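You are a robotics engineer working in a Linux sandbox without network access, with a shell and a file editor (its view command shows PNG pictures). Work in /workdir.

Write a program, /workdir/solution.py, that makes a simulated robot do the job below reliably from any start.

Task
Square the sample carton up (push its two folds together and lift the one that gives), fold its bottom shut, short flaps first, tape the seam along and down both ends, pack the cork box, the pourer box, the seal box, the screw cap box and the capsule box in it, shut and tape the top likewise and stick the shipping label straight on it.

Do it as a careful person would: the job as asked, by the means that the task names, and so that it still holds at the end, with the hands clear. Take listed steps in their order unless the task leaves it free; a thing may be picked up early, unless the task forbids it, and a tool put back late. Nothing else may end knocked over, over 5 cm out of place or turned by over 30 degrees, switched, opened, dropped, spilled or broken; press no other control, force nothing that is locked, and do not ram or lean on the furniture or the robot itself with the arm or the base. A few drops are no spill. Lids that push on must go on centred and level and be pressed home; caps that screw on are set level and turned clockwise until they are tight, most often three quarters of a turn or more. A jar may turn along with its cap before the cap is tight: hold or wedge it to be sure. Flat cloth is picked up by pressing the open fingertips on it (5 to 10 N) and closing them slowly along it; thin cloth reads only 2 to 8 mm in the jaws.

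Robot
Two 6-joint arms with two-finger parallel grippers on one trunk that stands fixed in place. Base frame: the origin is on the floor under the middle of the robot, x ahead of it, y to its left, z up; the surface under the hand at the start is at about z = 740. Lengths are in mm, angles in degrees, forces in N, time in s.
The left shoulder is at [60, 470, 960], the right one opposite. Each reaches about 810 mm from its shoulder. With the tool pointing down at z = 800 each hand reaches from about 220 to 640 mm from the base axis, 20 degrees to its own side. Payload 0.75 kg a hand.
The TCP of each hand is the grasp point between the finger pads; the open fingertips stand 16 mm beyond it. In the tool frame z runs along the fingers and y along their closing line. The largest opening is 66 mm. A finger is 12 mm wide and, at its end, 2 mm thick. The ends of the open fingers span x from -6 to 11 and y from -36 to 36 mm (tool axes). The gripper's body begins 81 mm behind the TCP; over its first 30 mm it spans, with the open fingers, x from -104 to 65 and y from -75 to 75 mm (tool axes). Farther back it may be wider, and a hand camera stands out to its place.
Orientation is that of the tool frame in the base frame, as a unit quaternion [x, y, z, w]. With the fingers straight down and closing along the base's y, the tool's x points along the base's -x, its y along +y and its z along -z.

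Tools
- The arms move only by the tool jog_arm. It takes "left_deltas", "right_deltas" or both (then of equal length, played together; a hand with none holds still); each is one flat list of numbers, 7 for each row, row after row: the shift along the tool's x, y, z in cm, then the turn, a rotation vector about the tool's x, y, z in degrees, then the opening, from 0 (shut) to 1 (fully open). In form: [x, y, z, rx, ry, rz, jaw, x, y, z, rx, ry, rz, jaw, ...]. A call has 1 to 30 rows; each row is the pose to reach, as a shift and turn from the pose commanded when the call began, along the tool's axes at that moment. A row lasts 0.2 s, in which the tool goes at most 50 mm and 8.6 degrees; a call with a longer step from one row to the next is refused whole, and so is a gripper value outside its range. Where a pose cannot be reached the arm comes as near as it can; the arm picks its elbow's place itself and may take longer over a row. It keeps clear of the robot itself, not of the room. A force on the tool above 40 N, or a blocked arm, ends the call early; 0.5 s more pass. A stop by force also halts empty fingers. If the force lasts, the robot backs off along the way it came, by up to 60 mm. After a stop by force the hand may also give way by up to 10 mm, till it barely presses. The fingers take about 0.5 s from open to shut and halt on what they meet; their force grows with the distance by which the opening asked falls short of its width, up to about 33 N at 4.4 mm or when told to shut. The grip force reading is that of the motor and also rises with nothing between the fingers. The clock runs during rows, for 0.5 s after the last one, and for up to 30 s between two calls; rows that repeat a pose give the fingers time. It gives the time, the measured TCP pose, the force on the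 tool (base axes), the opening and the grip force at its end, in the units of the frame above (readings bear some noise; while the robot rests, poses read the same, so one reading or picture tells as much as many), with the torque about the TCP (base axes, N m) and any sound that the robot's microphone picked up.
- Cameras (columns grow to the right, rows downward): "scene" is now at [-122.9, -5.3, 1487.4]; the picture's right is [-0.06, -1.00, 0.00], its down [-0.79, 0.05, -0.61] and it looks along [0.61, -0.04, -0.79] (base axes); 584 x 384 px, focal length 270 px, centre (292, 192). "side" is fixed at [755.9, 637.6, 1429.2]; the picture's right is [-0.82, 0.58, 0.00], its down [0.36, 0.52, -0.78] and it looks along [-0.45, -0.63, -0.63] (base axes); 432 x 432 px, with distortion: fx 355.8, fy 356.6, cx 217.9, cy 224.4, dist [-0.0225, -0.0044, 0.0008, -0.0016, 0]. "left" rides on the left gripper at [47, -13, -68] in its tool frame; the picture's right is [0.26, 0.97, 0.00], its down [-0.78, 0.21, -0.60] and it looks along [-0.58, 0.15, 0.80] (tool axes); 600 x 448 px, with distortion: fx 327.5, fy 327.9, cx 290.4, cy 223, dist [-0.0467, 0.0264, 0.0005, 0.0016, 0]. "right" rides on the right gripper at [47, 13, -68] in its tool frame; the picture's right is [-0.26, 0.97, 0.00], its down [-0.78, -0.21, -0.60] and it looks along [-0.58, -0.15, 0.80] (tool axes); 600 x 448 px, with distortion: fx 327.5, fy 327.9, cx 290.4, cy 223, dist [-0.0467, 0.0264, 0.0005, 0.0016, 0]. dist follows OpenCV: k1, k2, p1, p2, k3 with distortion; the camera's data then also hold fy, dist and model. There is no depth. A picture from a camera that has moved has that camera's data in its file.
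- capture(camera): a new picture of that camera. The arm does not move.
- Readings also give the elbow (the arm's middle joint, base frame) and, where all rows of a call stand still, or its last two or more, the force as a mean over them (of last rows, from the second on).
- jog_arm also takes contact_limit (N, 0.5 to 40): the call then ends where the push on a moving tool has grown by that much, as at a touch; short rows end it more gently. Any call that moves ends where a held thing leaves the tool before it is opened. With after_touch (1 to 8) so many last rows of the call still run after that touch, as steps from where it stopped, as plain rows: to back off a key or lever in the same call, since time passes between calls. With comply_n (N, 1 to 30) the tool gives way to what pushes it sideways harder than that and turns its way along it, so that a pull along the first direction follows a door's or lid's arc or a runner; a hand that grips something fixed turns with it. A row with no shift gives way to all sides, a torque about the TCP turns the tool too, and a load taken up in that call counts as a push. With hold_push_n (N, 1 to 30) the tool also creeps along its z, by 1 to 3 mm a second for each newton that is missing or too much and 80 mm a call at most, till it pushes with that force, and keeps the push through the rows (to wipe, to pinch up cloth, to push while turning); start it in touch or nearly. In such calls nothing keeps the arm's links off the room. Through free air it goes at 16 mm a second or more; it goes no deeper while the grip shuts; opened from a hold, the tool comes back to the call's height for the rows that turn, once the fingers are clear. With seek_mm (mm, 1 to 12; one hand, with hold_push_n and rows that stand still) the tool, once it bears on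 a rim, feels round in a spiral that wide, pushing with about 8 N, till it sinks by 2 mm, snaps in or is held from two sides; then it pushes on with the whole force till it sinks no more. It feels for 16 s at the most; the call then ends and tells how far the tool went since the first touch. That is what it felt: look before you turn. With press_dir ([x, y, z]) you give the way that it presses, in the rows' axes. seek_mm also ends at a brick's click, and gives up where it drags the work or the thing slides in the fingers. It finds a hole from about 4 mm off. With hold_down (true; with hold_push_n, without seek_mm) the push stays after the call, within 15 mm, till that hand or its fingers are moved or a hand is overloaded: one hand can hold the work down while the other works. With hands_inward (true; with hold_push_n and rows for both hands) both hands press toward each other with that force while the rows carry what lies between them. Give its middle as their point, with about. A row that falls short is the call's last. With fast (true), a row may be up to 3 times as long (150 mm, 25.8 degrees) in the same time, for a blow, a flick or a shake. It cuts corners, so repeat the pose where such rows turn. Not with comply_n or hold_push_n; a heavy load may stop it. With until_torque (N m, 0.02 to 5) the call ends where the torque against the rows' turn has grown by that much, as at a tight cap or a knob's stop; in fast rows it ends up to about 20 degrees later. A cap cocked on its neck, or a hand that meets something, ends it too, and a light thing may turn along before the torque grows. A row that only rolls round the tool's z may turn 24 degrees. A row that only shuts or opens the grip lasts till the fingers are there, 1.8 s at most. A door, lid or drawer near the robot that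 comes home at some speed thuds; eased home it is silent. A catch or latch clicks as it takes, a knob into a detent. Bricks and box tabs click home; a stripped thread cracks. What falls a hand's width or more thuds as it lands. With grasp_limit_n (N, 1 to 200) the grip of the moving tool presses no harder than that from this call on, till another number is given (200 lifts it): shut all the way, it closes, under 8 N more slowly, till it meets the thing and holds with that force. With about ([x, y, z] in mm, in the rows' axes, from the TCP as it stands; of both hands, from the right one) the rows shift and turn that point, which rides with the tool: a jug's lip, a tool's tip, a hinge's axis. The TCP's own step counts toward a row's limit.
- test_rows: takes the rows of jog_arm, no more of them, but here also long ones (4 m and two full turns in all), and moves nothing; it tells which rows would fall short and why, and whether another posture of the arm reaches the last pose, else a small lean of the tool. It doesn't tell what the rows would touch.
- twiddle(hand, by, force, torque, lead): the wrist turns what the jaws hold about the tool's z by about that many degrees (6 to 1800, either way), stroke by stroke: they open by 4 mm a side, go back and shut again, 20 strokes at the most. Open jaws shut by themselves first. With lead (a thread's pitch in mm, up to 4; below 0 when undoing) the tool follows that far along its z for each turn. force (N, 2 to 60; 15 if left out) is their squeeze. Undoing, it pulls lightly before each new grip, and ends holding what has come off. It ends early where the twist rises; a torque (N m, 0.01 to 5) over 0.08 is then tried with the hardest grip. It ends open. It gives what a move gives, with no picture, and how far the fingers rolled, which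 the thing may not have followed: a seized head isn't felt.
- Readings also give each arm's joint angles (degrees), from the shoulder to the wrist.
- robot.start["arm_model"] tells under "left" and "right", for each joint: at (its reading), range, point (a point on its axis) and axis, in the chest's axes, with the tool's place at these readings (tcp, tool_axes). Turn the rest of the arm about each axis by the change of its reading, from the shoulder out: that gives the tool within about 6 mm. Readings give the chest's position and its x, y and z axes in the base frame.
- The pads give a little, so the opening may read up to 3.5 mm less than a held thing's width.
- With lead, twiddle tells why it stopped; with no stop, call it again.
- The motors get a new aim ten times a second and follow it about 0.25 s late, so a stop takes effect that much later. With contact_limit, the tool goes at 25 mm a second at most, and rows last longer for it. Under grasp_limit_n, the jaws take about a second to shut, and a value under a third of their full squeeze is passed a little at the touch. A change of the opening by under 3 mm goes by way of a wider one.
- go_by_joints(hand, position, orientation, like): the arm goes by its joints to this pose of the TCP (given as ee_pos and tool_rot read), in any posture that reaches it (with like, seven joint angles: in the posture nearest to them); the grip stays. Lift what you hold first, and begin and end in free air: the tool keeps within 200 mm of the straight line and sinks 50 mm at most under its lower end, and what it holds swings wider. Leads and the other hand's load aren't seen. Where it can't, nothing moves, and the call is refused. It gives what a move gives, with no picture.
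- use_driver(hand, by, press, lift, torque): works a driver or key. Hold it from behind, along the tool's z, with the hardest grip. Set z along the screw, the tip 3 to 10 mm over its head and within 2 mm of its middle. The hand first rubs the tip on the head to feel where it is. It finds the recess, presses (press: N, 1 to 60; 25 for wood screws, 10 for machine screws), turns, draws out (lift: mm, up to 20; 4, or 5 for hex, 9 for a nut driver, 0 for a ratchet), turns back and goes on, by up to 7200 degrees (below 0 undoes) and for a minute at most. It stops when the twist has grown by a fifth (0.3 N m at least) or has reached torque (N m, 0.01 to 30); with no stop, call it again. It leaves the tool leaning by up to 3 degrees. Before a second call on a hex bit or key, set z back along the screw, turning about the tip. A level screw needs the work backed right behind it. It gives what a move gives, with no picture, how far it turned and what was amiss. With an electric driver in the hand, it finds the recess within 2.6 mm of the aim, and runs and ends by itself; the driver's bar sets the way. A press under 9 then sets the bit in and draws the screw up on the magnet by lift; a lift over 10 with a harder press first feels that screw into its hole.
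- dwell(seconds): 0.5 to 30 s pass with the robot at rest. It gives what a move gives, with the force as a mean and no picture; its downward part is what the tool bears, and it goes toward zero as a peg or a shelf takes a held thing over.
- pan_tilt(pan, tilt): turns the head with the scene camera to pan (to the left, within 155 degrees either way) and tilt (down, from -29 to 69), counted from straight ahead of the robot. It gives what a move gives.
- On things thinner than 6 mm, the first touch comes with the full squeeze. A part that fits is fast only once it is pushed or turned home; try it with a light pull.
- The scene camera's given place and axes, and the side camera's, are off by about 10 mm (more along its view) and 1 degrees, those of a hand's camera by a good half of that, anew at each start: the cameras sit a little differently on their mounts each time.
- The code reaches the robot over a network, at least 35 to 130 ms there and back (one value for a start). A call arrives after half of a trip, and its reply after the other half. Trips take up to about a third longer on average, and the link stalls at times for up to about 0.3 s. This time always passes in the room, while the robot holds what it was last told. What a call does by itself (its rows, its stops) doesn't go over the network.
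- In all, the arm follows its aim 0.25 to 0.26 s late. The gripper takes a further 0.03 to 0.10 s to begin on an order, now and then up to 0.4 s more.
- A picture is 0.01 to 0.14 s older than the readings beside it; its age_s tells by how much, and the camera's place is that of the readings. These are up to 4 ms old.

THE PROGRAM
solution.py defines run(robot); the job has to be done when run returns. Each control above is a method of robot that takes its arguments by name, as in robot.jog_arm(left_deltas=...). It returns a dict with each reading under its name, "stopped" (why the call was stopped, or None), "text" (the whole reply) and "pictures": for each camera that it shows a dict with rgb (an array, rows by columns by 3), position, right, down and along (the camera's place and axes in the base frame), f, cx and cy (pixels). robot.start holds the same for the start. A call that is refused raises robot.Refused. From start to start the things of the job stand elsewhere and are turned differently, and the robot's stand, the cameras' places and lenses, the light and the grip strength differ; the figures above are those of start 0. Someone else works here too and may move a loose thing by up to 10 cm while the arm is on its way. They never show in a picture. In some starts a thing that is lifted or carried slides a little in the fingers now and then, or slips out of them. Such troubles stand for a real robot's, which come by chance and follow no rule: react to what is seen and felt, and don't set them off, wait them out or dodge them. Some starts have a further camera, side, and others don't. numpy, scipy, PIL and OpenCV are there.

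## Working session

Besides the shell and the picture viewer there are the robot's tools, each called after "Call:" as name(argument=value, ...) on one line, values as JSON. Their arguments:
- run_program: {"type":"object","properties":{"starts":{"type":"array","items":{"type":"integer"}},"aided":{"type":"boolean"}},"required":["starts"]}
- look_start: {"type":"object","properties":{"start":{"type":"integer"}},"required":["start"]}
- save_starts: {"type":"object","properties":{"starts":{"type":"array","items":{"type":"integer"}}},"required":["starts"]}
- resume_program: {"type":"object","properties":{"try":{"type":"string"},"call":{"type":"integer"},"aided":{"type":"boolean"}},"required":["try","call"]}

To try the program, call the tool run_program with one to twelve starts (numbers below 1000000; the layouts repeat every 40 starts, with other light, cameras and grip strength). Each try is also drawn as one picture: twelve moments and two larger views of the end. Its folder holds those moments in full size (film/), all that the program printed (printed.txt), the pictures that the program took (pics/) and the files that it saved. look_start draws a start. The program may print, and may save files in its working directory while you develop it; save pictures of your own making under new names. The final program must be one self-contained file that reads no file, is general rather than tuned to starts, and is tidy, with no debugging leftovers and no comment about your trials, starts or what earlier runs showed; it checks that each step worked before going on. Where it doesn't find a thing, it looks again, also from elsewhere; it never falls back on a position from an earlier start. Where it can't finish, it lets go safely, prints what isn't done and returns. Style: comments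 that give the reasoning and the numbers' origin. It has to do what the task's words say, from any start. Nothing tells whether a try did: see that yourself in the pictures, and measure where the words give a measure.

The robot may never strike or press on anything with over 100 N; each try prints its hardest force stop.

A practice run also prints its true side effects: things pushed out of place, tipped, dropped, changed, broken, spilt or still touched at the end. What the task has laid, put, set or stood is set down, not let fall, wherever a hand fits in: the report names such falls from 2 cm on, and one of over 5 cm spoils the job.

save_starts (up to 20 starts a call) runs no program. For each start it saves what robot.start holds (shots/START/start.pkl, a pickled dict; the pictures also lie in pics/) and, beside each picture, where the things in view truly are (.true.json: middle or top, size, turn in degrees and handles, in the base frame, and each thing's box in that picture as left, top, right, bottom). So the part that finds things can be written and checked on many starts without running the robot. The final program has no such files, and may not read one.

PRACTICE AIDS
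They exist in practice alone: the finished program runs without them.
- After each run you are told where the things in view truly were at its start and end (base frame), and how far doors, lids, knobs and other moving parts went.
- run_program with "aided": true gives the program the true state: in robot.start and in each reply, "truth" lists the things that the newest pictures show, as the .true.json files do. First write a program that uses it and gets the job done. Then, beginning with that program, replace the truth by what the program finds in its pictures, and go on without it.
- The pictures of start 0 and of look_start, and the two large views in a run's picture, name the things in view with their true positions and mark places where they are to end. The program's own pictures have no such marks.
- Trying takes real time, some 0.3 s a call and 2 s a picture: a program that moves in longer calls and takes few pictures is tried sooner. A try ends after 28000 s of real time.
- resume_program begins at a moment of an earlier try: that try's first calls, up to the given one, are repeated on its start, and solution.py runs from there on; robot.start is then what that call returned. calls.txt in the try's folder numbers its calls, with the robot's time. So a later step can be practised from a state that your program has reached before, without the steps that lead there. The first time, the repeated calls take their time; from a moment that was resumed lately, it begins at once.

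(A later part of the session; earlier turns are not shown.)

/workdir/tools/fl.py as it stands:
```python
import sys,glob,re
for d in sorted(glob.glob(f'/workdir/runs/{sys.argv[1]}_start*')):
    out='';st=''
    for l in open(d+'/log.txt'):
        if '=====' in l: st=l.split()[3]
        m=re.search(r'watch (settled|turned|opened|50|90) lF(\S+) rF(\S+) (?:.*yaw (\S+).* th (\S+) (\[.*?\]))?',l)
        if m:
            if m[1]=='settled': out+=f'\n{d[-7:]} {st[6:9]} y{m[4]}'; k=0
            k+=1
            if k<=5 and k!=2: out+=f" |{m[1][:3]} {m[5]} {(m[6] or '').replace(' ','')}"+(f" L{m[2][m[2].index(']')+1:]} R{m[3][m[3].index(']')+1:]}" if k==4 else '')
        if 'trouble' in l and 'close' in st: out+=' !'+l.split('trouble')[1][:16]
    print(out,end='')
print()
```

```bash
cd /workdir && cat src/handle.py; cat dev/dbg4.py; cat dev/stub.py; cat tools/sum.sh
```

```text
from flaps import *

def grip_on_gun(slant, at=-202, deep=7):
    return pose([at, -34, deep], tool([cosd(slant), 0, sind(slant)], ydir=[0, 1, 0]))

HUNG = np.array([35.5, -202, 7])
GUN_TAKEN, GUN_HUNG, GUN_WEIGHT, GUN_MIDDLE = grip_on_gun(50), grip_on_gun(*HUNG), 3.0, np.array([-141, -52, 0])
GUN_PARTS = [Part((*CARDBOARD, "red", "yellow"), drum(-103, -61, 53.5, -24.5, 24.5)),
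             Part(CARDBOARD, np.vstack([drum(0, 0, ROLLER, -24, 24), corners((-62, -60), (-30, -28), (-24, 24))]))]

def gun_over(C, u, z, lean, v=0):
    """The gun with its roller at (u, v, z) of the carton, on its way toward -u; lean 0 is nose down, above 0 the handle trails."""
    a, b = -cosd(lean) * UP - sind(lean) * C.u, sind(lean) * UP - cosd(lean) * C.u
    return pose(C.at(u, v, z), np.column_stack([a, b, np.cross(a, b)]))

Stage = namedtuple("Stage", "name free stops brace", defaults=(None,))
IN_AIR, ON_WALL, ON_TOP = np.ones(3), np.array([0, 1, 1]), np.array([1, 1, 0])

def tape_way(first, second):
    """The roller's way in stages. Each stop is (u, z, lean, rock, push along u, push upward); first and second are the leans on the two end walls."""
    top = lambda u, lean: Stage("top", ON_TOP, [(u, 14, lean, -3.5, -2.5, -8)])
    return [Stage("near", IN_AIR, [(152, -55, first, 0, 0, 0)]),
            Stage("wall", ON_WALL, [(137, -55, first, 0, 0, 0), (136, -55, first, -4.5, -8, 0), (136, -40, first, -5, -8, 2)], 0.5),
            Stage("wall", ON_WALL, [(136, -12, first, -5, -8, 2)]),
            Stage("over", IN_AIR, [(136, 2, first, -4.5, -6, 2), (132, 16, first - 8, -3, -3, 2), (122, 24, 24, -3, -2.5, 1), (108, 24, 8, -3, -2.5, 0)], 0.5),
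            Stage("top", ON_TOP, [(107, 14, 4, -3, -2.5, 0), (100, 14, 0, -3.5, -2.5, -8), (80, 14, 0, -3.5, -2.5, -8)], 0),
            top(40, 0), top(-15, 0), top(-65, -10), top(-112, -20),
            Stage("round", IN_AIR, [(-116, 14, -20, -3, -2.5, 0), (-122, 22, -35, -2, -2, 0), (-140, 14, -50, -2, -1.5, -1), (-146, -10, second, -2, 0, -2)]),
            Stage("wall", ON_WALL, [(-136, -12, second, -1, 0, -2), (-136, -16, second, 1, 8, -2), (-136, -35, second, 1, 8, -2)]),
            Stage("wall", ON_WALL, [(-136, -62, second, 1, 8, -2)]),
            Stage("cut", IN_AIR, [(-137, -62, second, 0, 0, 0), (-146, -62, -38, 0, 0, 0), (-200, -60, -33, 0, 0, 0), (-230, -30, -28, 0, 0, 0)])]

def steadying(C, u, azimuth, pitch, roll):
    return tip_at(C.at(u, 62, CARD / 2), aimed(C.yaw + azimuth, pitch, roll))

class Taper(Folder):
    def gun_way(self, x, pivot, heights):
        """The hand at these heights over its grip on the lying gun. Where the gun points straight away from the shoulder, the forearm would
        have to roll past its stop; then the hand comes a little askew, and the gun turns that much about the pivot."""
        G = gun_frame(x)
        way = lambda askew: [shifted(swung(G @ GUN_TAKEN, apply(G, pivot), UP, askew), z * UP) for z in heights]
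        rate = lambda askew, floor: min(margin(ik("right", T) - self.offset["right"]) for T in way(askew)) if self.ease("right", way(askew)) > -40 else -50
        return way(self.choose("reach the tape gun", (0, 4, -4, 8, -8, 12, -12), rate, 4))

    def take_gun(self):
        h, frame = "right", lambda: gun_frame(self.where["gun"])
        if "gun" not in self.things:
            self.seek("gun", h)
        plan = lambda: {h: self.gun_way(self.where["gun"], GUN_TAKEN[:3, 3], (60, 0, 110))}
        self.approach(plan, {h: 0.8}, frame, lambda views: self.follow("gun", h, views))
        way = plan()[h]
        self.go(h, way[0])
        self.lead("the way to the gun", right=way[:2], step=12)
        self.grip(right=0.0, hold=5, opts=dict(grasp_limit_n=13))
        del self.things["gun"]
        self.hang_gun(HUNG)
        self.lead("the gun", right=way[2], step=10)
        self.grip(right=0.0, hold=3, opts=dict(grasp_limit_n=200))
        self.check_gun()

    def check_gun(self):
        if not 17 < self.opening("right") < 30:
            raise Stuck("the tape gun is not in the jaws")

    def sight_gun(self, slide):
        """The left camera looks along the seam at the roller and the roll. That tells how the gun sits in the right hand, in which it may have slid so far."""
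        view, T = self.view("left").behind([apply(B, cuboid(np.add(size, 3))) for B, size in self.carton.blocks()]), self.tcp("right")
        shape = lambda x: moved(swung(T @ inv(grip_on_gun(*x[:3])), T[:3, 3], self.carton.v, x[3]), GUN_PARTS)
        fit = refine([view], shape, [*self.hung, 0], np.array([4, slide, 3, 2.0]), (30, 12, 4, 2))
        self.note("gun in hand", fit.x.round(1), fit.support * 100)
        if fit.support > 0.35:
            self.hang_gun(fit.x[:3])
        return fit.support > 0.35

    def put_gun_back(self):
        h, T = "right", self.gun_way(self.gun_home, GUN_MIDDLE, (0, 60, 100))[0]
        self.check_gun()
        if self.push[h].any() or self.clearance(h, self.goal[h], self.shape(h), self.room()) < 10:
            self.move(right=[Stop(push=FREE), shifted(self.want(h), 15 * np.sign((self.want(h)[:3, 3] - self.carton.T[:3, 3]) @ self.carton.u) * self.carton.u + 70 * UP)], step=10)
        self.go(h, shifted(T, 100 * UP), pace=0.8)
        self.lead("the table", right=shifted(T, 45 * UP), step=14)
        self.load[h] = (GUN_WEIGHT / 2, self.load[h][1])
        self.move(right=shifted(T, UP), step=8, hold=1)
        self.held[h], self.load[h], self.point[h] = np.zeros((0, 3)), None, FINGERTIP
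        self.grip(right=0.7)
        self.lead("the gun", right=shifted(T, 60 * UP), step=15)
        G = T @ inv(GUN_TAKEN)
        self.put("gun", [*G[:2, 3], heading(G[:3, 0])])
        self.follow("gun", h, self.glance(h))

    def hang_gun(self, x):
        self.hung, g = x, grip_on_gun(*x)
        self.gun, self.held["right"] = g, apply(inv(g), skin(GUN, 30))
        self.load["right"], self.point["right"] = (GUN_WEIGHT, apply(inv(g), [-110, -50, 0])), inv(g)[:3, 3]

    def roll(self, stage, stops):
        """Lead the roller through these stops; returns by how much it lags behind the last one, in the carton's axes."""
        C, hold = self.carton, lambda rock: swung(self.gun, self.gun[:3, 3], UP, -rock)
        ways = dict(right=[Stop(shifted(gun_over(C, u, z, lean), C.T[:3, :3] @ self.bias) @ hold(rock), along * C.u + up * UP) for u, z, lean, rock, along, up in stops])
        if stage.brace is not None:
            ways["left"] = [Stop(push=-stage.brace * along * C.u - 10 * UP) for *_, along, _ in stops]
        self.lead("the tape", **ways, step=8, deg=5)
        u, z, _, rock = stops[-1][:4]
        return lambda: [u, 0, z] - apply(inv(C.T), (self.tcp("right") @ inv(hold(rock)))[:3, 3])

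    def run_stage(self, stage):
        lag, (u, z) = self.roll(stage, stage.stops), stage.stops[-1][:2]
        if stage.name == "over":
            # Clear of the corner, nothing meets the push and the roller runs some 15 mm ahead of its aim.
            for _ in range(3):
                if lag()[0] < 8:
                    self.watch(f"held {lag().round()}")
                    self.bias = self.bias + [-5, 0, 10]
                    lag = self.roll(stage, stage.stops[-1:])
        if stage.name in ("over", "top") and u > -30:
            self.sight_gun(0.3)
        self.watch(f"{stage.name} {u} {z} lag {lag().round()} bias {self.bias.round()}")
        error = lag() * stage.free
        if stage.name == "wall" and u > 0:
            # What the hand has gone too far, the gun has rocked in the jaws or the carton has tipped; at 45 degrees of lean the roller is that much lower on the wall.
            error[2] += max(lag()[0], 0)
        if np.linalg.norm(error) > 28 + 20 * (stage.name == "over"):
            raise Stuck("the tape gun's roller is caught")
        self.bias = self.bias + 0.8 * error

    def steady(self):
        C, h = self.carton, "left"
        self.lead("the flap", left=[Stop(push=FREE), Stop(shifted(self.want(h), 25 * UP), jaw=0.0)], step=14)
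        way = lambda o: [shifted(steadying(C, *o), z * UP) for z in (25, 3)]
        options = sorted(((-70, az, pitch, roll) for az in (-60, -50, -70) for pitch in (35, 45) for roll in (0, 180)),
                         key=lambda o: gap(way(o)[0], self.want(h))[1] > 120)
        above, on = way(self.choose("steady the carton", options, lambda o, floor: self.ease(h, way(o))))
        self.go(h, above)
        self.lead("the flap", left=[on, Stop(push=-10 * UP)], step=12)

    def tape(self):
        way = tape_way(45, -58)
        self.go("right", gun_over(self.carton, 125, 45, 20) @ self.gun, pace=0.8)
        if not self.sight_gun(6):
            raise Stuck("the tape gun hangs askew")
        self.lead("the tape gun", right=[gun_over(self.carton, *stop) @ self.gun for stop in ((165, 20, 35), (165, -45, 45))], step=20)
        self.bias = np.zeros(3)
        for i, stage in enumerate(way):
            if i == 7:
                self.steady()
            self.run_stage(stage)

    def bare_stretches(self):
        """Look at the seam and both end walls; returns the names of those that show bare card where the tape belongs."""
        C, across = self.carton, np.r_[-8:9:4, -62:-44:4, 46:63:4]
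        self.grip(left=1.0, right=1.0, hold=0)
        views = [self.peek(h, C.at(90 * SIDE[h], 0, -20), (250, 400), (SIDE[h] * C.u, UP)) for h in HANDS] + [self.view("scene")]
        self.follow_carton(views, SPRUNG)
        C, bare = self.carton, []
        faces = {"seam": (UP, [(u, CARD / 2) for u in range(-110, 111, 10)]),
                 **{h + " end": (SIDE[h] * C.u, [(SIDE[h] * (LENGTH + CARD) / 2, z) for z in range(-12, -70, -7)]) for h in HANDS}}
        for name, (normal, stations) in faces.items():
            P, excess = np.array([[C.at(u, v, z) for v in across] for u, z in stations]), np.full(len(stations), -1.0)
            for view in views:
                col, row, inside = view.pixels(P)
                seen, redness = inside & (view.kind[row, col] > 0), view.redness[row, col]
                if unit(view.T[:3, 3] - P.mean((0, 1))) @ normal > 0.25:
                    for k in np.flatnonzero(seen[:, :5].all(1) & (seen[:, 5:].sum(1) > 4)):
                        excess[k] = max(excess[k], np.median(redness[k, :5]) - np.median(redness[k, 5:][seen[k, 5:]]))
            self.note("tape " + name, (100 * excess).astype(int).tolist(), None)
            if np.count_nonzero(np.abs(excess[:5 if "end" in name else None]) < 0.04) > 1:
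                bare.append(name)
        return bare
"""stage runner with checkpoints and truth logging"""
import sys; sys.path[:0]=['/workdir/src','/workdir/dev']
import os; os.environ['OMP_NUM_THREADS']=os.environ['OPENBLAS_NUM_THREADS']='1'
from dbg3 import *
from job import *
import traceback
cv2.setNumThreads(1)
STAGES=['survey','lay_out','square','close_bottom','seal','turn_over','fill','close_top','seal','label']
def truth_line(truth):
    try:
        C,F,th=true_carton(truth)
        return f"c{F[:3,3].round().astype(int).tolist()} yaw {C.yaw:.1f} tilt {np.degrees(np.arccos(min(1,abs(F[2,1])))):.1f} th {th:.1f} {np.round(C.flaps).astype(int).tolist()}"
    except Exception as e: return 'no truth'
class L(Logged,Job):
    watching=()
    def watch(s,tag):
        line=' '.join(f"{h[0]}F{force_at(s,h).round().astype(int).tolist()}{(apply(s.tcp(h),s.point[h])-apply(s.want(h),s.point[h])).round().astype(int).tolist()}".replace(' ','') for h in HANDS)
        if s.stage_name in s.watching or 'all' in s.watching:
            s.view('scene'); line+=' '+truth_line(s.truth)+s.true_roller()
        log(s.calls,'  watch',tag,line)
    def nothing(s): pass
    def true_roller(s):
        g=[t for t in s.truth or [] if 'gun' in t['name']]
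        if not g or not len(s.held['right']): return ''
        c,hd=np.array(g[0]['centre']),np.array(g[0]['handles'][0]); G=s.tcp('right')@inv(s.gun)
        R=Rot.align_vectors([unit(c-hd),G[:3,1]],[unit([92.,-18,0]),[0,1,0]],weights=[100,1])[0].as_matrix()
        return f" roller {apply(inv(s.carton.T),c-R@[-141.5,-52,0]).round().astype(int).tolist()} op {s.opening('right')}"
    def fit_carton(s,views,*a):
        f=Job.fit_carton(s,views,*a)
        if s.truth: log(s.calls,'   true',truth_line(s.truth))
        return f
def stages(robot,first=0,last=99,ck=None,cls=L,watching=(),todo=None):
    A=load(cls,robot,ck) if ck else cls(robot)
    A.watching=watching
    for i,name in enumerate(STAGES):
        if not first<=i<=last: continue
        A.stage_name=name; log(A.calls,'=====',i,name,'t',A.last['t'],'cpu',round(time.process_time()))
        try: getattr(A,name)()
        except Exception as e:
            log(traceback.format_exc()); print('FAILED',name,repr(e)); break
        save(A,f's{i}')
    return A
import sys; sys.path.insert(0,'/workdir/dev')
from dbg4 import *
def run(robot): stages(robot,watching=('all',))
#!/bin/bash
# sum.sh RUNPREFIX: troubles etc. per start
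for d in /workdir/runs/$1_start*; do echo "## $(basename $d) $(grep -c heights $d/log.txt) cracks, $(grep -c 'watch held' $d/log.txt) nudges"; awk '/=====/{st=$3$4} /trouble|stopped in|Stuck:|Error| label \[|heard:.*thud/{print st, $0}' $d/log.txt | sed 's/array//g; s/  */ /g; s/\[ /[/g; s/ None$//; s/(the readings.*//' | cut -c1-${W:-130}; done
```

```bash
cd /workdir && cat src/sight.py; cat tools/ed.py; cat tmp/d1.py
```

```text
from body import *
import copy
import cv2
from collections import namedtuple
from itertools import product
from scipy.ndimage import map_coordinates
from scipy.optimize import least_squares

# Each colour as (log red/green, log blue/green), counted from the table's blue: that cancels the light and the camera's cast.
TINTS = (("table", 0, 0), ("table", -0.03, 0.07), ("white", 0.1, -0.14), ("white", 0.16, -0.2), ("card", 0.35, -0.49), ("card", 0.3, -0.4),
         ("tape", 0.55, -0.75), ("tape", 0.55, -1.0), ("red", 0.8, -0.2), ("red", 1.15, -0.25), ("yellow", 0.13, -0.8), ("yellow", 0.28, -1.1),
         ("green", -0.42, -0.45), ("blue", -0.22, 0.36), ("blue", -0.03, 0.24))
KINDS = ("hidden", "dark", "grey", "table", "white", "card", "tape", "red", "yellow", "green", "blue")

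Part = namedtuple("Part", "colours corners loose", defaults=((),))
Fit = namedtuple("Fit", "x support spread")

def corners(*ranges):
    return np.array(list(product(*ranges)), float)

def cuboid(size):
    return corners(*[(-s / 2, s / 2) for s in size])

def moved(T, parts):
    return [part._replace(corners=apply(T, part.corners)) for part in parts]

def on_table(x, z=0):
    return pose([x[0], x[1], TABLE + z], yawed(x[2]))

class View:
    """A picture with its camera's pose and each pixel's kind. `blockers` are clusters of points on the robot, which hide what is behind them."""
    def __init__(self, picture, T, blockers, casts, camera):
        self.T, self.camera = T, camera
        self.focus, self.centre = np.array([picture["f"], picture.get("fy", picture["f"])]), np.array([picture["cx"], picture["cy"]])
        self.dist = picture.get("dist", (0, 0, 0, 0, 0))
        self.rgb = cv2.GaussianBlur(np.asarray(picture["rgb"], np.float32), (0, 0), 0.7)
        log = np.log(self.rgb + 4)
        tint, light = log[..., [0, 2]] - log[..., [1]], log[..., 1]
        px = self.pixels(np.stack(np.meshgrid(np.arange(270, 620, 6.0), np.arange(-750, 360, 6.0), TABLE), -1).reshape(-1, 3))
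        t, l = (m[px[1], px[0]] for m in (tint, light))
        blue = px[2] & (np.abs(t[:, 1] - t[:, 0] - 0.3) < 0.22) & (l > 4.2)
        if camera not in casts and blue.sum() > 300:
            casts[camera] = np.median(t[blue], 0), np.median(l[blue])
        cast, level = casts.get(camera, ((-0.11, 0.12), 4.9))
        tint, self.light = tint - cast, log.max(2) - level - 0.12
        self.redness = tint[..., 0]
        nearest = np.argmin([(tint[..., 0] - a) ** 2 + (tint[..., 1] - b) ** 2 for _, a, b in TINTS], 0)
        self.kind = np.array([KINDS.index(name) for name, *_ in TINTS], np.uint8)[nearest]
        self.kind[self.shows("white") & (self.light < -0.05)] = KINDS.index("grey")
        self.kind[(self.light < -1.35) | self.shows("grey", "table") & (self.light < -0.7)] = KINDS.index("dark")
        self.kind = self.behind(blockers, self.shows("dark", "grey")).kind

    def shows(self, *kinds):
        return np.isin(self.kind, [KINDS.index(kind) for kind in kinds])

    def behind(self, clusters, where=True):
        """The same view with all that these clusters of points cover marked as hidden."""
        view, mask = copy.copy(self), np.zeros_like(self.kind)
        for P in clusters:
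            P = P[(P - self.T[:3, 3]) @ self.T[:3, 2] > 8]
            if len(P) > 2:
                cv2.fillConvexPoly(mask, cv2.convexHull(np.clip(self.project(P), -9e3, 9e3).astype(np.int32)), 1)
        view.kind = self.kind * ~((mask > 0) & where)
        return view

    def scale(self, P):
        """Pixels per millimetre at these points."""
        return self.focus[0] / np.linalg.norm(P.mean(0) - self.T[:3, 3])

    def project(self, P, T=None):
        T = self.T if T is None else T
        c = (P - T[:3, 3]) @ T[:3, :3]
        x, y = (c[..., i] / np.maximum(c[..., 2], 1) for i in (0, 1))
        r, (k1, k2, p1, p2, k3) = np.minimum(x * x + y * y, 2), self.dist
        g = 1 + r * (k1 + r * (k2 + r * k3))
        return np.stack([x * g + 2 * p1 * x * y + p2 * (r + 2 * np.minimum(x * x, 2)), y * g + p1 * (r + 2 * np.minimum(y * y, 2)) + 2 * p2 * x * y], -1) * self.focus + self.centre

    def within(self, px):
        col, row = np.moveaxis(np.round(np.clip(px, -1e4, 1e4)).astype(int), -1, 0)
        inside = (col >= 0) & (row >= 0) & (col < self.rgb.shape[1]) & (row < self.rgb.shape[0])
        return col * inside, row * inside, inside

    def pixels(self, P):
        col, row, inside = self.within(self.project(P))
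        return col, row, inside & ((P - self.T[:3, 3]) @ self.T[:3, 2] > 10)

    def kinds_at(self, P):
        col, row, inside = self.pixels(P)
        return self.kind[row, col] * inside

    def share(self, P, *kinds):
        """Of these points, how many are in sight, and what part of those shows one of the kinds."""
        found = self.kinds_at(P)
        seen = np.count_nonzero(found)
        return seen, np.isin(found, [KINDS.index(kind) for kind in kinds]).sum() / max(seen, 1)

    def outline(self, parts):
        """Places along the parts' joint outline, as weights on their stacked corners, with the outward normal in the picture and the part's number."""
        V = np.vstack([part.corners for part in parts])
        c = (V - self.T[:3, 3]) @ self.T[:3, :3]
        if c[:, 2].min() < 10:
            return np.zeros((0, len(V))), np.zeros((0, 2)), np.zeros(0, int)
        flat, first = c[:, :2] / c[:, 2:] * self.focus, np.cumsum([0] + [len(part.corners) for part in parts])
        rings = [a + cv2.convexHull(flat[a:b].astype(np.float32), returnPoints=False)[:, 0] for a, b in zip(first, first[1:])]
        sides = []
        for ring in rings:
            along = flat[np.roll(ring, -1)] - flat[ring]
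            sides.append(along[:, ::-1] * [1, -1] / (np.linalg.norm(along, axis=1, keepdims=True) + 1e-9))
        weights, normals, owners = [np.zeros((0, len(V)))], [], []
        for k, (ring, outward) in enumerate(zip(rings, sides)):
            for i, j, normal in zip(ring, np.roll(ring, -1), outward):
                if i - first[k] in parts[k].loose or j - first[k] in parts[k].loose:
                    continue
                n = int(min(np.linalg.norm(flat[i] - flat[j]), np.linalg.norm(V[i] - V[j])) / 3.5 + 0.5)
                W = np.zeros((n, len(V)))
                W[:, j] = (np.arange(n) + 0.5) / max(n, 1)
                W[:, i] = 1 - W[:, j]
                p = (W @ c)[:, :2] / (W @ c)[:, 2:] * self.focus + 0.05 * normal
                covered = [((p[:, None] - flat[other]) * s).sum(2).max(1) < 0 for other, s in zip(rings, sides)]
                W = W[~np.any(covered, 0)]
                weights.append(W)
                normals += [normal] * len(W)
                owners += [k] * len(W)
        return np.vstack(weights), np.reshape(normals, (-1, 2)), np.array(owners, int)

    def edges(self, parts, reach):
        """Look across the expected outline, `reach` mm either way, for the nearest place where the part's colour ends."""
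        W, normals, owners = self.outline(parts)
        V = np.vstack([part.corners for part in parts])
        expected, reach = self.project(W @ V), int(np.clip(reach * self.scale(V), 3, 70))
        steps = np.arange(-reach - 4, reach + 5)
        col, row, inside = self.within(expected[:, None] + steps[:, None] * normals[:, None])
        kind = self.kind[row, col] * inside
        own = np.array([[name in part.colours for name in KINDS] for part in parts])[owners[:, None], kind]
        other, at = ~own & (kind > 0), np.arange(3, len(steps) - 4)
        ends = own[:, at] & own[:, at - 1] & own[:, at - 2] & ~own[:, at + 1] & other[:, at + 2] & other[:, at + 3] & (kind[:, at + 4] > 0)
        in_sight = (kind[:, reach + 1:reach + 9] > 0).all(1)
        found = ends.any(1)
        rough = steps[at[np.argmin(np.abs(steps[at] + 0.5) + 999 * ~ends, 1)]] + 0.5
        # The edge lies where the colour is halfway from the inner to the outer one, which blur does not shift.
        fine = np.linspace(-3, 3, 13)
        line = expected[:, None] + (rough[:, None] + fine)[..., None] * normals[:, None]
        rgb = np.stack([map_coordinates(self.rgb[..., c], (line[..., 1], line[..., 0]), order=1, mode="nearest") for c in range(3)], -1)
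        rgb -= 0.7 * rgb.mean(2, keepdims=True)
        step = rgb[:, :2].mean(1) - rgb[:, -2:].mean(1)
        level = np.einsum("ijk,ik->ij", rgb - rgb[:, -2:].mean(1, keepdims=True), step) / ((step ** 2).sum(1, keepdims=True) + 1e-6)
        at_edge = expected + (rough - 3.25 + 0.5 * np.clip(3 * level - 1, 0, 1).sum(1))[:, None] * normals
        return W[found], normals[found], at_edge[found], np.count_nonzero(in_sight | found)

def refine(views, shape, x, leeway, reaches=(15, 6, 2.5), cameras=None):
    """Fit x so that the outline of shape(x) lies on the pictures' edges. leeway: how far each number may be off; cameras(x): their poses, where x holds these too."""
    x = first = np.array(x, float)
    stack = lambda x: np.vstack([part.corners for part in shape(x)])
    for reach in reaches:
        for view, T in zip(views, cameras(x) if cameras else ()):
            view.T = T
        found = [view.edges(shape(x), reach) for view in views]
        scale = np.concatenate([np.full(len(W), view.scale(stack(x))) for view, (W, *_) in zip(views, found)])

        def misfit(x):
            V, poses = stack(x), cameras(x) if cameras else [view.T for view in views]
            return np.concatenate([((view.project(W @ V, T) - px) * normals).sum(1) for view, T, (W, normals, px, _) in zip(views, poses, found)])

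        # Neighbouring edge points err alike, so each counts as if it were 2.5 pixels uncertain.
        soft = np.maximum(reach * scale / 4, 1.0)
        tamed = lambda r: np.sign(r) * soft * np.sqrt(np.log1p((r / soft) ** 2)) / 2.5
        result = least_squares(lambda x: np.r_[tamed(misfit(x)), (x - first) / leeway], x, x_scale=leeway, max_nfev=12)
        x = result.x
    support = np.count_nonzero(np.abs(misfit(x)) < np.maximum(1.6, 1.5 * scale)) / max(sum(count for *_, count in found), 14)
    return Fit(x, support, np.sqrt(np.diag(np.linalg.inv(result.jac.T @ result.jac))))

def candidates(views, parts, area, yaws, count):
    """Rough places (x, y, yaw) at which the thing's surface shows its own colour in most pictures, and the table's in none."""
    cell, (low, high) = 5.0, np.transpose(area)
    points = []
    for part in parts:
        V, rng = part.corners, np.random.default_rng(0)
        mix = np.vstack([np.eye(len(V)), rng.dirichlet(np.full(len(V), 1.2 / len(V)), 50)])
        P = V.mean(0) + 0.88 * (mix @ V - V.mean(0))
        levels = np.linspace(P[:, 2].min(), P[:, 2].max(), 2 + int(np.ptp(P[:, 2]) / 40))
        points += [(part.colours, levels[np.argmin(np.abs(levels - p[2]))], p[:2]) for p in P]
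    pad = int(max(np.linalg.norm(p) for *_, p in points) / cell) + 2
    size = ((high - low) / cell).astype(int) + 1
    grid = low + cell * (np.moveaxis(np.indices(size + 2 * pad), 0, -1) - pad)
    maps = {}
    for colours, z in {point[:2] for point in points}:
        worth = np.array([1.0 if kind in colours else 0 if kind == "hidden" else -1.0 if kind == "table" else -0.25 for kind in KINDS], np.float32)
        maps[colours, z] = sum(worth[view.kinds_at(np.dstack([grid, np.full(grid.shape[:2], TABLE + z)]))] for view in views)
    score = np.zeros((len(yaws), *size), np.float32)
    for k, yaw in enumerate(yaws):
        R = yawed(yaw)[:2, :2]
        for colours, z, p in points:
            i, j = np.round(R @ p / cell).astype(int) + pad
            score[k] += maps[colours, z][i:i + size[0], j:j + size[1]]
    for _ in range(count):
        k, i, j = np.unravel_index(score.argmax(), score.shape)
        if score[k, i, j] < 0.1 * len(points):
            return
        yield np.r_[low + cell * np.array([i, j]), yaws[k]]
        score[:, max(i - 7, 0):i + 8, max(j - 7, 0):j + 8] = -1

def find(views, parts, area, yaws, count=3, reaches=(18, 7, 2.5), around=()):
    """The best fit of a thing that stands on the table within this area, or None."""
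    best = None
    for x in candidates(views, [*parts, *around], area, yaws, count):
        fit = refine(views, lambda x: moved(on_table(x), parts), x, np.array([15, 15, 15.0]), reaches)
        best = fit if best is None or fit.support > best.support else best
        if best.support > 0.7:
            break
    return best
def sub(p,*pairs):
    p='/workdir/'+p; s=open(p).read()
    for a,b in pairs:
        assert a in s,(p,a)
        s=s.replace(a,b)
    open(p,'w').write(s)
def between(p,a,b,new):
    p='/workdir/'+p; s=open(p).read(); i=s.index(a); j=s.index(b,i+1) if b else len(s); open(p,'w').write(s[:i]+new+s[j:])
import sys; sys.path[:0]=['/workdir/dev']
from mock import *
from multiprocessing import Pool
def steps(A): A.lay_out(); A.square(); A.close_bottom(); A.seal(); A.turn_over(); A.fill(); A.close_top(); A.seal(); A.label()
def one(n):
    A,err,t=dry(n,steps,len(sys.argv)==2)
    g=lambda w:[f'{np.round(b if np.ndim(b[0])==0 else b[0]).astype(int).tolist()}:{t:.0f}'.replace(' ','') for a,b,t in A.notes if a.startswith(w) and b is not None]
    return ' '.join(map(str,[n,f'{t:.0f}s',round(A.inside_table(np.array([400,-100]))),'T',*g('tape the'),'B',*g('fold the'),'P',*g('pack the'),'F',*g('square the'),'S',*g('set the'),'D',len([1 for a,b,t in A.notes if a.startswith('draw')]),err]))
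if __name__=='__main__':
    for r in Pool(2).imap(one,list(map(int,sys.argv[1:])) or range(40)): print(r,flush=True)
```

```bash
cd /workdir && W=170 tools/lg.sh 087_start66 close_bottom | head -70; cat tools/lg.sh
```

```text
## 087_start66
182 ===== 3 close_bottom t 301.1 cpu 17
191 v74 carton [363. -135.4 -87.9 1.6 6.2 3.2 1.3 0.7] 69.6
191 true c[369, -134, 876] yaw -86.7 tilt 0.0 th 86.9 [0, 0, 0, 0]
193 watch tuck lF[-1,-2,-2][5,0,8] rF[2,7,-4][3,-6,4] c[371, -136, 876] yaw -86.1 tilt 0.0 th 88.2 [16, 13, 0, 0]
195 watch tuck lF[-2,1,-2][7,1,3] rF[0,6,-4][6,-7,2] c[374, -136, 876] yaw -85.8 tilt 0.1 th 89.5 [55, 53, 0, 0]
197 watch tuck lF[-2,4,-2][3,-2,3] rF[-1,-2,-3][1,2,2] c[371, -136, 876] yaw -85.8 tilt 0.1 th 89.4 [95, 96, 0, 0]
199 watch tuck lF[-2,3,-1][2,-3,6] rF[1,1,-1][-1,0,1] c[371, -135, 876] yaw -85.0 tilt 0.0 th 87.0 [48, 49, 0, 0]
202 v81 carton [365.3 -136. -85.8 0.7 49.7 50.6 -0.5 -1.8] 83.5
202 true c[371, -135, 876] yaw -85.0 tilt 0.0 th 87.0 [48, 49, 0, 0]
211 v84 carton [366.2 -135.2 -85.8 2.9 52. 50.7 -0.1 1.2] 84.6
211 true c[370, -135, 876] yaw -85.0 tilt 0.0 th 87.0 [48, 49, 0, 0]
213 watch down lF[-2,4,-2][2,-2,-1] rF[0,-1,-4][-1,3,0] c[371, -137, 876] yaw -85.0 tilt 0.1 th 87.7 [90, 87, -1, 0]
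217 watch settled lF[0,1,-3][0,0,-2] rF[1,-1,-4][-3,2,-1] c[370, -137, 876] yaw -84.9 tilt 0.0 th 87.7 [94, 88, -1, 0]
219 watch clamped lF[1,-3,-5][0,3,-2] rF[0,1,-4][1,-3,-2] c[372, -138, 876] yaw -84.8 tilt 0.1 th 87.8 [86, 84, 1, 1]
221 watch turned lF[1,-3,-5][0,3,1] rF[5,3,-6][-3,-1,0] c[370, -136, 876] yaw -85.1 tilt 0.1 th 89.2 [93, 89, 50, 50]
224 watch opened lF[1,-3,-6][-2,1,2] rF[-1,1,1][2,-3,-2] c[366, -140, 878] yaw -85.6 tilt 0.8 th 89.0 [88, 87, 52, 30]
226 watch 50 lF[3,-1,-6][-11,-2,2] rF[-2,2,-5][5,-2,9] c[356, -145, 878] yaw -86.8 tilt 0.7 th 88.8 [88, 86, 52, 24]
228 watch 90 lF[7,0,-5][-25,-4,-1] rF[-6,4,-9][19,-16,-4] c[337, -151, 875] yaw -89.7 tilt 0.6 th 89.2 [88, 87, 51, 26]
228 v91 trouble the flaps jam None
233 v94 carton [308.2 -111.3 -123.1 1.3 87. 87. 26.4 48. ] 57.3
233 true c[313, -112, 876] yaw -121.7 tilt 0.1 th 89.7 [85, 84, 26, 22]
233 v94 carton [305.8 -114.9 -122.9 -0.5 52. 52. 3.2 -26. ] 53.9
233 true c[313, -112, 876] yaw -121.7 tilt 0.1 th 89.7 [85, 84, 26, 22]
233 v94 carton [308.2 -111.5 -123.2 1.4 87. 87. 26.5 23.4] 83.1
233 true c[313, -112, 876] yaw -121.7 tilt 0.1 th 89.7 [85, 84, 26, 22]
233 v94 carton [307.5 -112.6 -123.2 0.8 60.1 60. 23.9 23.4] 90.0
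233 true c[313, -112, 876] yaw -121.7 tilt 0.1 th 89.7 [85, 84, 26, 22]
233 v94 carton [307.7 -112.2 -123.1 0.8 87. 87. 24.3 48. ] 60.8
233 true c[313, -112, 876] yaw -121.7 tilt 0.1 th 89.7 [85, 84, 26, 22]
240 v97 carton [306.4 -113.7 -122.7 -0.7 59.8 61.5 26.7 23. ] 82.4
240 true c[313, -112, 876] yaw -121.7 tilt 0.1 th 89.7 [85, 84, 26, 22]
242 watch down lF[-1,3,-1][-1,-2,-6] rF[1,4,-4][-1,-5,-4] c[314, -112, 876] yaw -121.3 tilt 0.1 th 89.7 [98, 95, 26, 22]
246 watch settled lF[0,0,-3][0,1,-2] rF[1,0,-4][-2,-1,-2] c[314, -112, 876] yaw -121.4 tilt 0.1 th 89.4 [92, 92, 26, 22]
247 REPLY stopped in row 3 (right hand): the held thing left the tool; the commanded pose is now the measured one []
247 v99 trouble a long flap does not give None
252 v102 carton [303.7 -108.8 -121.5 -1.2 59.7 60. 20.4 15.4] 90.7
252 true c[311, -106, 876] yaw -120.3 tilt 0.1 th 90.3 [82, 84, 20, 15]
252 v102 carton [303.8 -108.6 -121.5 -1.6 53.9 52. 2.1 14.1] 84.1
252 true c[311, -106, 876] yaw -120.3 tilt 0.1 th 90.3 [82, 84, 20, 15]
252 v102 carton [303.8 -108.4 -121.5 -1.2 87. 87. 47.4 16.1] 83.0
252 true c[311, -106, 876] yaw -120.3 tilt 0.1 th 90.3 [82, 84, 20, 15]
252 v102 carton [303.8 -108.5 -121.5 -1.3 87. 87. 20.5 16.2] 92.0
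252 true c[311, -106, 876] yaw -120.3 tilt 0.1 th 90.3 [82, 84, 20, 15]
252 v102 carton [303.8 -108.4 -121.4 -1.3 87. 87. 47.4 15.3] 83.2
252 true c[311, -106, 876] yaw -120.3 tilt 0.1 th 90.3 [82, 84, 20, 15]
260 v105 carton [304.6 -106.8 -121.9 -1.2 80.8 87. 24.5 48. ] 54.9
260 true c[311, -106, 876] yaw -120.3 tilt 0.2 th 90.3 [82, 84, 20, 15]
262 watch 50 lF[-1,2,1][0,-2,-1] rF[-1,1,-1][-2,-1,-4] c[338, -120, 876] yaw -119.5 tilt 0.1 th 89.9 [82, 82, 18, 18]
263 REPLY stopped in row 7 (right hand): the force on the tool passed its limit at 42 N (the readings are from after the stop); the commanded pose is now the measured one
263 v106 trouble a long flap does not give None
268 v109 carton [338.7 -124.1 -122. -1.1 83.7 87. 19.6 48. ] 62.8
268 true c[345, -122, 876] yaw -120.6 tilt 0.1 th 89.9 [83, 83, 20, 20]
268 v109 carton [339. -123.8 -122. -0.9 50.9 52. 0.3 18.6] 72.4
268 true c[345, -122, 876] yaw -120.6 tilt 0.1 th 89.9 [83, 83, 20, 20]
268 v109 carton [347.5 -129.2 -121.6 -0.5 83.1 87. 47.8 40.6] 27.9
268 true c[345, -122, 876] yaw -120.6 tilt 0.1 th 89.9 [83, 83, 20, 20]
268 v109 carton [338.9 -123.5 -122.3 -1.2 52.1 62.3 19.5 19.1] 65.1
268 true c[345, -122, 876] yaw -120.6 tilt 0.1 th 89.9 [83, 83, 20, 20]
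268 v109 carton [338.5 -124.1 -122.4 -1.5 83.6 86. 49.3 19.1] 58.2
268 true c[345, -122, 876] yaw -120.6 tilt 0.1 th 89.9 [83, 83, 20, 20]
276 v112 carton [338.6 -123.9 -122. -1.3 50.7 52. 3.4 -0.2] 51.7
276 true c[345, -122, 876] yaw -120.6 tilt 0.1 th 89.9 [83, 83, 20, 20]
278 watch down lF[0,0,-3][-2,0,-3] rF[-1,-1,-4][0,1,1] c[346, -122, 876] yaw -120.5 tilt 0.0 th 89.9 [92, 85, 22, 20]
282 watch settled lF[0,1,-2][0,0,-4] rF[-1,-1,-3][0,1,0] c[346, -122, 876] yaw -120.5 tilt 0.0 th 89.9 [95, 86, 22, 20]
283 REPLY stopped in row 3 (right hand): the held thing left the tool; the commanded pose is now the measured one []
283 v114 trouble a long flap does not give None
288 v117 carton [334.7 -118.5 -121.6 -1.7 53.5 52. 2.6 12.8] 85.8
288 true c[341, -116, 876] yaw -120.4 tilt 0.0 th 90.3 [81, 83, 19, 14]
288 v117 carton [334.9 -118.2 -121.6 -1.5 87. 87. 47.4 14.5] 80.0
#!/bin/bash
# lg.sh RUN [from-stage-name] [exclude-regex]
for d in /workdir/runs/$1; do echo "## $(basename $d)"; sed -n "/===== .*${2:-}/,\$p" $d/log.txt | grep -v "^  File\|^    [a-zA-Z^~]\|^Traceback\|^$" | grep -v "${3:-spot }" | sed 's/array//g; s/  */ /g; s/\[ /[/g' | cut -c1-${W:-170}; done
```

```bash
cd /workdir && python tools/fl.py '08[67]' | cut -c1-200 | head -60; tail -30 runs/087_start58/log.txt | cut -c1-200
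```

```text
_start0 bot y-87.9 |set 87.7 [96,92,0,0] |ope 89.2 [92,87,50,22] |50 89.4 [92,87,51,45] L[3,-1,0] R[5,-6,1] |90 89.5 [91,90,51,90]
_start0 top y-49.5 |set 89.9 [100,93,1,0] |ope 89.9 [89,87,22,51] |50 89.9 [89,87,48,51] L[3,3,1] R[-3,2,-1] |90 89.9 [90,90,90,51]
start13 bot y-89.9 |set 88.8 [104,93,0,0] |ope 88.9 [88,87,51,23] |50 89.3 [88,87,51,39] L[0,-1,3] R[10,-6,1] |90 89.4 [90,90,51,90]
start13 top y-45.0 |set 89.3 [100,90,0,1] |ope 89.3 [88,87,30,51] |50 89.3 [88,88,45,50] L[3,0,4] R[2,-2,-2] |90 89.3 [90,90,90,50]
_start2 bot y-91.0 |set 88.7 [98,95,0,0] |ope 90.1 [87,87,49,23] |50 90.1 [87,87,49,41] L[6,3,2] R[6,-4,9] |90 89.8 [90,90,50,90]
start24 bot y-88.6 |set 87.7 [99,90,0,0] |ope 88.5 [88,88,52,30] |50 88.6 [88,88,52,40] L[-5,-3,2] R[5,-5,-4] |90 88.5 [90,90,52,90]
start24 top y-47.6 |set 88.8 [100,93,0,0] |ope 88.8 [92,86,22,49] |50 89.0 [91,88,50,50] L[-4,-2,1] R[-3,-2,-1] |90 89.0 [91,90,90,50]
_start5 bot y-89.6 |set 89.8 [102,91,0,0] |ope 88.7 [90,86,46,20] |50 89.6 [88,87,48,41] L[1,2,2] R[9,-8,-3] |90 89.8 [90,90,48,90]
_start5 top y-46.6 |set 89.8 [98,91,1,0] |ope 89.8 [92,87,19,48] |50 89.8 [91,87,48,49] L[0,-1,1] R[1,-1,1] |90 89.8 [91,90,90,49]
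_start7 bot y-87.5 |set 89.0 [110,91,0,0] |ope 88.7 [91,86,50,21] |50 89.3 [91,87,50,40] L[6,1,2] R[5,-4,9] |90 89.4 [91,90,50,90]
_start7 top y-54.1 |set 89.7 [100,96,1,-1] |ope 89.7 [89,87,32,53] |50 89.7 [89,87,48,53] L[1,-3,3] R[-1,-2,0] |90 89.7 [90,90,90,53]
start41 bot y-85.8 |set 87.8 [93,92,0,0] |ope 89.0 [88,87,51,31] |50 89.2 [88,87,51,23] L[-3,-2,-1] R[12,-8,4] |90 89.8 [90,90,51,90] ! the flaps do no
start41 top y-47.7 |set 89.8 [100,94,1,-1] |ope 89.8 [89,87,31,51] |50 89.8 [89,88,51,51] L[2,-1,2] R[-2,-2,-3] |90 89.8 [90,90,90,51]
start42 bot y-88.6 |set 88.1 [95,96,0,0] |ope 89.1 [88,86,50,23] |50 89.5 [88,87,50,45] L[4,0,1] R[6,-6,2] |90 89.6 [90,90,50,90]
start42 top y-49.1 |set 89.6 [93,96,0,1] |ope 89.6 [93,87,21,50] |50 89.6 [93,87,48,50] L[1,0,-1] R[0,-2,0] |90 89.6 [93,90,90,50]
start56 bot y-87.1 |set 89.0 [88,89,0,0] |ope 90.3 [88,88,49,22] |50 90.3 [88,88,50,42] L[0,-2,1] R[4,-4,1] |90 90.3 [90,90,50,90] ! there is no way
start56 top y-50.9 |set 89.7 [99,92,1,0] |ope 90.2 [89,88,21,49] |50 90.2 [88,88,45,50] L[-1,0,1] R[0,-1,4] |90 90.2 [90,90,90,50]
start60 bot y-86.2 |set 87.8 [94,96,0,0] |ope 88.8 [88,86,49,22] |50 89.4 [88,87,50,37] L[-3,2,0] R[6,-3,1] |90 89.3 [90,90,50,90]
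start60 top y-50.6 |set 89.8 [93,90,1,0] |ope 89.9 [89,87,21,51] |50 89.9 [89,87,46,51] L[2,3,0] R[-1,0,0] |90 89.9 [90,90,90,51]
start66 bot y-84.9 |set 87.7 [94,88,-1,0] |ope 89.0 [88,87,52,30] |50 88.8 [88,86,52,24] L[-11,-2,2] R[5,-2,9] |90 89.2 [88,87,51,26] ! the flaps jam N
start66 bot y-121.4 |set 89.4 [92,92,26,22] ! a long flap doe ! a long flap doe
start66 bot y-120.5 |set 89.9 [95,86,22,20] ! a long flap doe ! the flaps do no
start66 bot y-120.2 |set 90.0 [98,91,22,18] ! a long flap doe
start66 bot y-129.7 |set 90.0 [91,92,13,18] ! the left hand c
start70 bot y-87.4 |set 87.7 [88,89,0,-1] |ope 88.9 [88,87,52,31] |50 87.7 [89,89,52,36] L[-10,-4,3] R[4,-3,3] |90 87.7 [90,90,52,90]
start73 bot y-89.8 |set 90.5 [105,96,0,0] |ope 88.8 [92,86,49,22] |50 89.4 [91,87,50,40] L[5,3,2] R[7,-4,11] |90 89.4 [91,90,50,90]
start73 top y-52.2 |set 90.0 [100,95,1,1] |ope 90.0 [89,88,31,52] |50 90.0 [89,88,50,52] L[3,-3,2] R[-1,-1,0] |90 90.0 [90,90,90,52]
135 v45 square the carton [ 340. -160.  -80.] 10.6
135 v45 drag the carton (-35, -25, 40, 0) 9.0
135 v45 drag the carton (0, -25, 80, 0) -3.7
Traceback (most recent call last):
  File "/workdir/dev/dbg4.py", line 38, in stages
    try: getattr(A,name)()
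         ~~~~~~~~~~~~~~~^^
  File "/workdir/src/job.py", line 127, in square
    self.persist(once, 5)
    ~~~~~~~~~~~~^^^^^^^^^
  File "/workdir/src/job.py", line 108, in persist
    return step()
  File "/workdir/src/job.py", line 122, in once
    self.make_room()
    ~~~~~~~~~~~~~~^^
  File "/workdir/src/job.py", line 79, in make_room
    self.drag(x)
    ~~~~~~~~~^^^
  File "/workdir/src/square.py", line 105, in drag
    ways = self.approach(plan, dict(left=0.0, right=0.0), self.flat_frame, self.follow_flat)
  File "/workdir/src/carry.py", line 65, in approach
    ways, before = plan(), frame()
                   ~~~~^^
  File "/workdir/src/square.py", line 103, in plan
    return {h: way(h, self.choose("drag the carton", DRAG_STYLES, lambda o, floor: self.rate(h, way(h, o), hand_points(0, 20), room, floor))) for h in HANDS}
                      ~~~~~~~~~~~^^^^^^^^^^^^^^^^^^^^^^^^^^^^^^^^^^^^^^^^^^^^^^^^^^^^^^^^^^^^^^^^^^^^^^^^^^^^^^^^^^^^^^^^^^^^^^^^^^^^^^^^^^^
  File "/workdir/src/plan.py", line 74, in choose
    raise Stuck(f"there is no way to {what}")
arms.Stuck: there is no way to drag the carton
```

```bash
cd /workdir && grep -n "REPLY\|pick cork\|trouble\|set the\|Stuck" runs/087_start70/log.txt | sed 's/array//g; s/  */ /g' | cut -c1-330 | head -24; grep -l "robot's body" runs/08*/log.txt; grep -h "robot's body\|falls short\|fell short" runs/08[5-7]*/log.txt | cut -c1-260 | sort | uniq -c | sort -rn | head
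```

```text
22:64 v25 set the screw cap box aside ((400, 360, 0), Grip(end=0, tilt=0, lean=0, slack=8)) 11.0
28:79 v31 set the capsule box aside ((520, 360, 0), Grip(end=0, tilt=0, lean=0, slack=8)) 15.0
34:99 v37 set the pourer box aside ((400, 260, 0), Grip(end=0, tilt=0, lean=0, slack=8)) 13.6
40:117 v43 set the seal box aside ((280, 360, 0), Grip(end=0, tilt=-15, lean=0, slack=8)) 9.5
44:126 v47 pick cork Grip(end=0, tilt=0, lean=12, slack=20) 1.0
45:127 REPLY stopped in row 17 (left hand): the arm was blocked (arm near the robot's body); the commanded pose is now the measured one ["left hand out of reach, approached as far as the arm can: row 17 (row 17: the arm would meet the robot's body; short by 9.0 mm and 3.0 degrees)"]
46:127 v47 trouble the left arm met something on its way: stopped in row 17 (left hand): the arm was blocked (arm near the robot's body); the commanded pose is now the measured one None
147:306 REPLY None ['heard: rip']
149:308 REPLY None ['heard: rip']
154:313 REPLY None ['heard: rip']
158:316 REPLY None ['heard: rip']
162:319 REPLY None ['heard: rip, rip']
166:325 REPLY None ['heard: rip']
168:327 REPLY None ['heard: rip, rip']
171:331 REPLY None ['heard: rip']
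174:335 REPLY None ['heard: snap']
252:416 v181 pick cork Grip(end=0, tilt=21, lean=0, slack=17) -7.4
253:416 v181 pick cork Grip(end=0, tilt=0, lean=12, slack=20) 4.1
254:417 REPLY None ["left hand out of reach, approached as far as the arm can: row 17 (row 17: the arm would meet the robot's body; short by 9.0 mm and 6.0 degrees)"]
255:418 REPLY None ["left hand out of reach, approached as far as the arm can: row 1 (row 1: the arm would meet the robot's body; short by 8.0 mm and 5.0 degrees)"]
256:419 REPLY None ["left hand out of reach, approached as far as the arm can: row 1 (row 1: the arm would meet the robot's body; short by 9.0 mm and 5.0 degrees)"]
257:420 REPLY None ["left hand out of reach, approached as far as the arm can: row 1 (row 1: the arm would meet the robot's body; short by 11.0 mm and 5.0 degrees)"]
259:423 REPLY None ["left hand out of reach, approached as far as the arm can: row 2 (row 2: the arm would meet the robot's body; short by 14.0 mm and 1.0 degrees)"]
260:424 v183 trouble the cork box is not in the jaws None
runs/086_start5/log.txt
runs/087_start58/log.txt
runs/087_start70/log.txt
      1 90 REPLY None ["left hand out of reach, approached as far as the arm can: row 3 (row 3: the arm would meet the robot's body; short by 5.0 mm and 0.0 degrees)"]
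      1 745 REPLY None ["left hand out of reach, approached as far as the arm can: row 6 (row 6: the arm would meet the robot's body; short by 12.0 mm and 0.0 degrees)"]
      1 739 REPLY None ["left hand out of reach, approached as far as the arm can: row 1 (row 1: the arm would meet the robot's body; short by 6.0 mm and 2.0 degrees)"]
      1 735 REPLY None ["left hand out of reach, approached as far as the arm can: row 1 (row 1: the arm would meet the robot's body; short by 5.0 mm and 1.0 degrees)"]
      1 734 REPLY None ["left hand out of reach, approached as far as the arm can: row 1 (row 1: the arm would meet the robot's body; short by 5.0 mm and 1.0 degrees)"]
      1 733 REPLY None ["left hand out of reach, approached as far as the arm can: row 1 (row 1: the arm would meet the robot's body; short by 4.0 mm and 1.0 degrees)"]
      1 731 REPLY None ["left hand out of reach, approached as far as the arm can: row 16 (row 16: the arm would meet the robot's body; short by 4.0 mm and 1.0 degrees)"]
      1 488 REPLY None ["left hand out of reach, approached as far as the arm can: row 1 (row 1: the arm would meet the robot's body; short by 6.0 mm and 0.0 degrees)"]
      1 485 REPLY None ["left hand out of reach, approached as far as the arm can: row 1 (row 1: the arm would meet the robot's body; short by 11.0 mm and 1.0 degrees)"]
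      1 484 REPLY None ["left hand out of reach, approached as far as the arm can: row 1 (row 1: the arm would meet the robot's body; short by 11.0 mm and 1.0 degrees)"]
```

```bash
cd /workdir && cat dev/dbg3.py; cat dev/mock.py; ls runs/087_start70 | grep -v view_ | head -30
```

```text
"""logging of views for offline work"""
import sys; sys.path[:0]=['/workdir/src','/workdir/dev']
from dbg2 import *
from look import *
class Logged:
    def call(self,name,**kw):
        r=super().call(name,**kw)
        if name=='capture': self.truth=r.get('truth')
        return r
    def keep(self,view,picture):
        i=len(glob.glob('view_*.pkl'))
        pickle.dump(dict(n=self.calls,cam=view.camera,pic=picture,last={k:v for k,v in self.last.items() if k not in('pictures','truth','text')},truth=self.truth,
             offset=dict(self.offset),sh=dict(SHOULDER),mount=dict(self.mount),askew=self.askew,casts=dict(self.casts),carton=self.carton,where=dict(self.where),things=dict(self.things)),open(f'view_{i:03d}.pkl','wb'))
    def note(self,what,best=None,top=None):
        log(self.calls,f'v{len(glob.glob("view_*.pkl"))-1}',what,best,None if not top else round(top,1))
    def report(self,reply):
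        extra=[l for l in reply["text"].split("\n") if not l.startswith(("t:","left_","left joints","right_","right joints","chest","head","stops so","stopped in"))]
        big={h:reply[h+'_force'] for h in HANDS if np.linalg.norm(reply[h+'_force'])>28}
        if big: log(self.calls,'  force',big)
        if extra or reply["stopped"]: log(self.calls,'REPLY',reply["stopped"],extra)
def log(*a):
    with open('log.txt','a') as f: print(*a,file=f)
"""dry run of the planning over the layouts: no physics, no pictures"""
import sys; sys.path[:0]=['/workdir/src','/workdir/dev']
from job import *
import pickle, time, traceback
np.set_printoptions(precision=1,suppress=True,linewidth=220,legacy='1.25')
LAY=pickle.load(open('/workdir/dev/layouts.pkl','rb'))
class Failed(Exception): pass
class Mock(Job):
    def __init__(s,n,verbose=False):
        class R: start={f'{h}_{k}':v for h in HANDS for k,v in (('joint angles',angles_of(h,PARKED[h])),('ee_pos',fk(h,PARKED[h])[:3,3]),('opening',66))}
        Mover.__init__(s,R()); s.where,s.carton,s.notes,s.verbose={},None,[],verbose
        s.mount={h:pose([47,13*SIDE[h],-68],Rot.from_matrix(np.array([[-.26*SIDE[h],.97,0],[-.78,-.21*SIDE[h],-.6],[-.58,-.15*SIDE[h],.8]]).T).as_matrix()) for h in HANDS}
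        for k,x in LAY[n].items():
            if k=='rims': s.rims=x
            else: s.put('flat carton' if k=='flat' else k,x)
        s.gun_home=s.where['gun']; s.holding={}; s.shear=0; s.flaps_seen=np.full(4,90.)
    def read_joints(s,h): return s.goal[h] if hasattr(s,'goal') else PARKED[h]
    def call(s,name,**k): s.calls+=1; return dict(stopped=None,text='')
    def report(s,r): pass
    def view(s,c): s.calls+=1
    def note(s,what,best=None,top=None):
        s.notes.append((what,best,top))
        if s.verbose: print('  ',what,best,top and round(top,1))
    def spot(s,name,views,sure=0): return 0
    def spot_carton(s,views,*a): return 0
    def check_hold(s,h,n): pass
    def check_gun(s): pass
    def in_carton(s,n,v): return True
    def sight_gun(s,x): return True
    def bare_stretches(s): return []
    def label_turn(s): return 0
    def let_go(s,*h): raise Failed(s.notes[-1][1])
    def fit_carton(s,views,blocks,x,leeway): return Fit(np.array(x[0],float),1,0)
    def holds(s,h,name): return True
    def tips(s,style):
        t=Job.tips(s,style)
        return {'left':np.array([0,0,743.8]),'right':np.array([0,0,742])} if t['right'][2]<745 else t
def dry(n,steps,verbose=False):
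    t0=time.time(); A=Mock(n,verbose); err=''
    try: steps(A)
    except (Stuck,Failed) as e: err='STUCK '+str(e)
    return A,err,time.time()-t0
def from_ck(name,verbose=True):
    d=pickle.load(open(f'/workdir/ck/{name}.pkl','rb')); A=Mock(0,verbose); SHOULDER.update(d.pop('_sh')); A.__dict__.update(d); A.verbose=verbose; return A
calls.txt
ck.txt
film
film.png
log.txt
pics
printed.txt
solution.py
```

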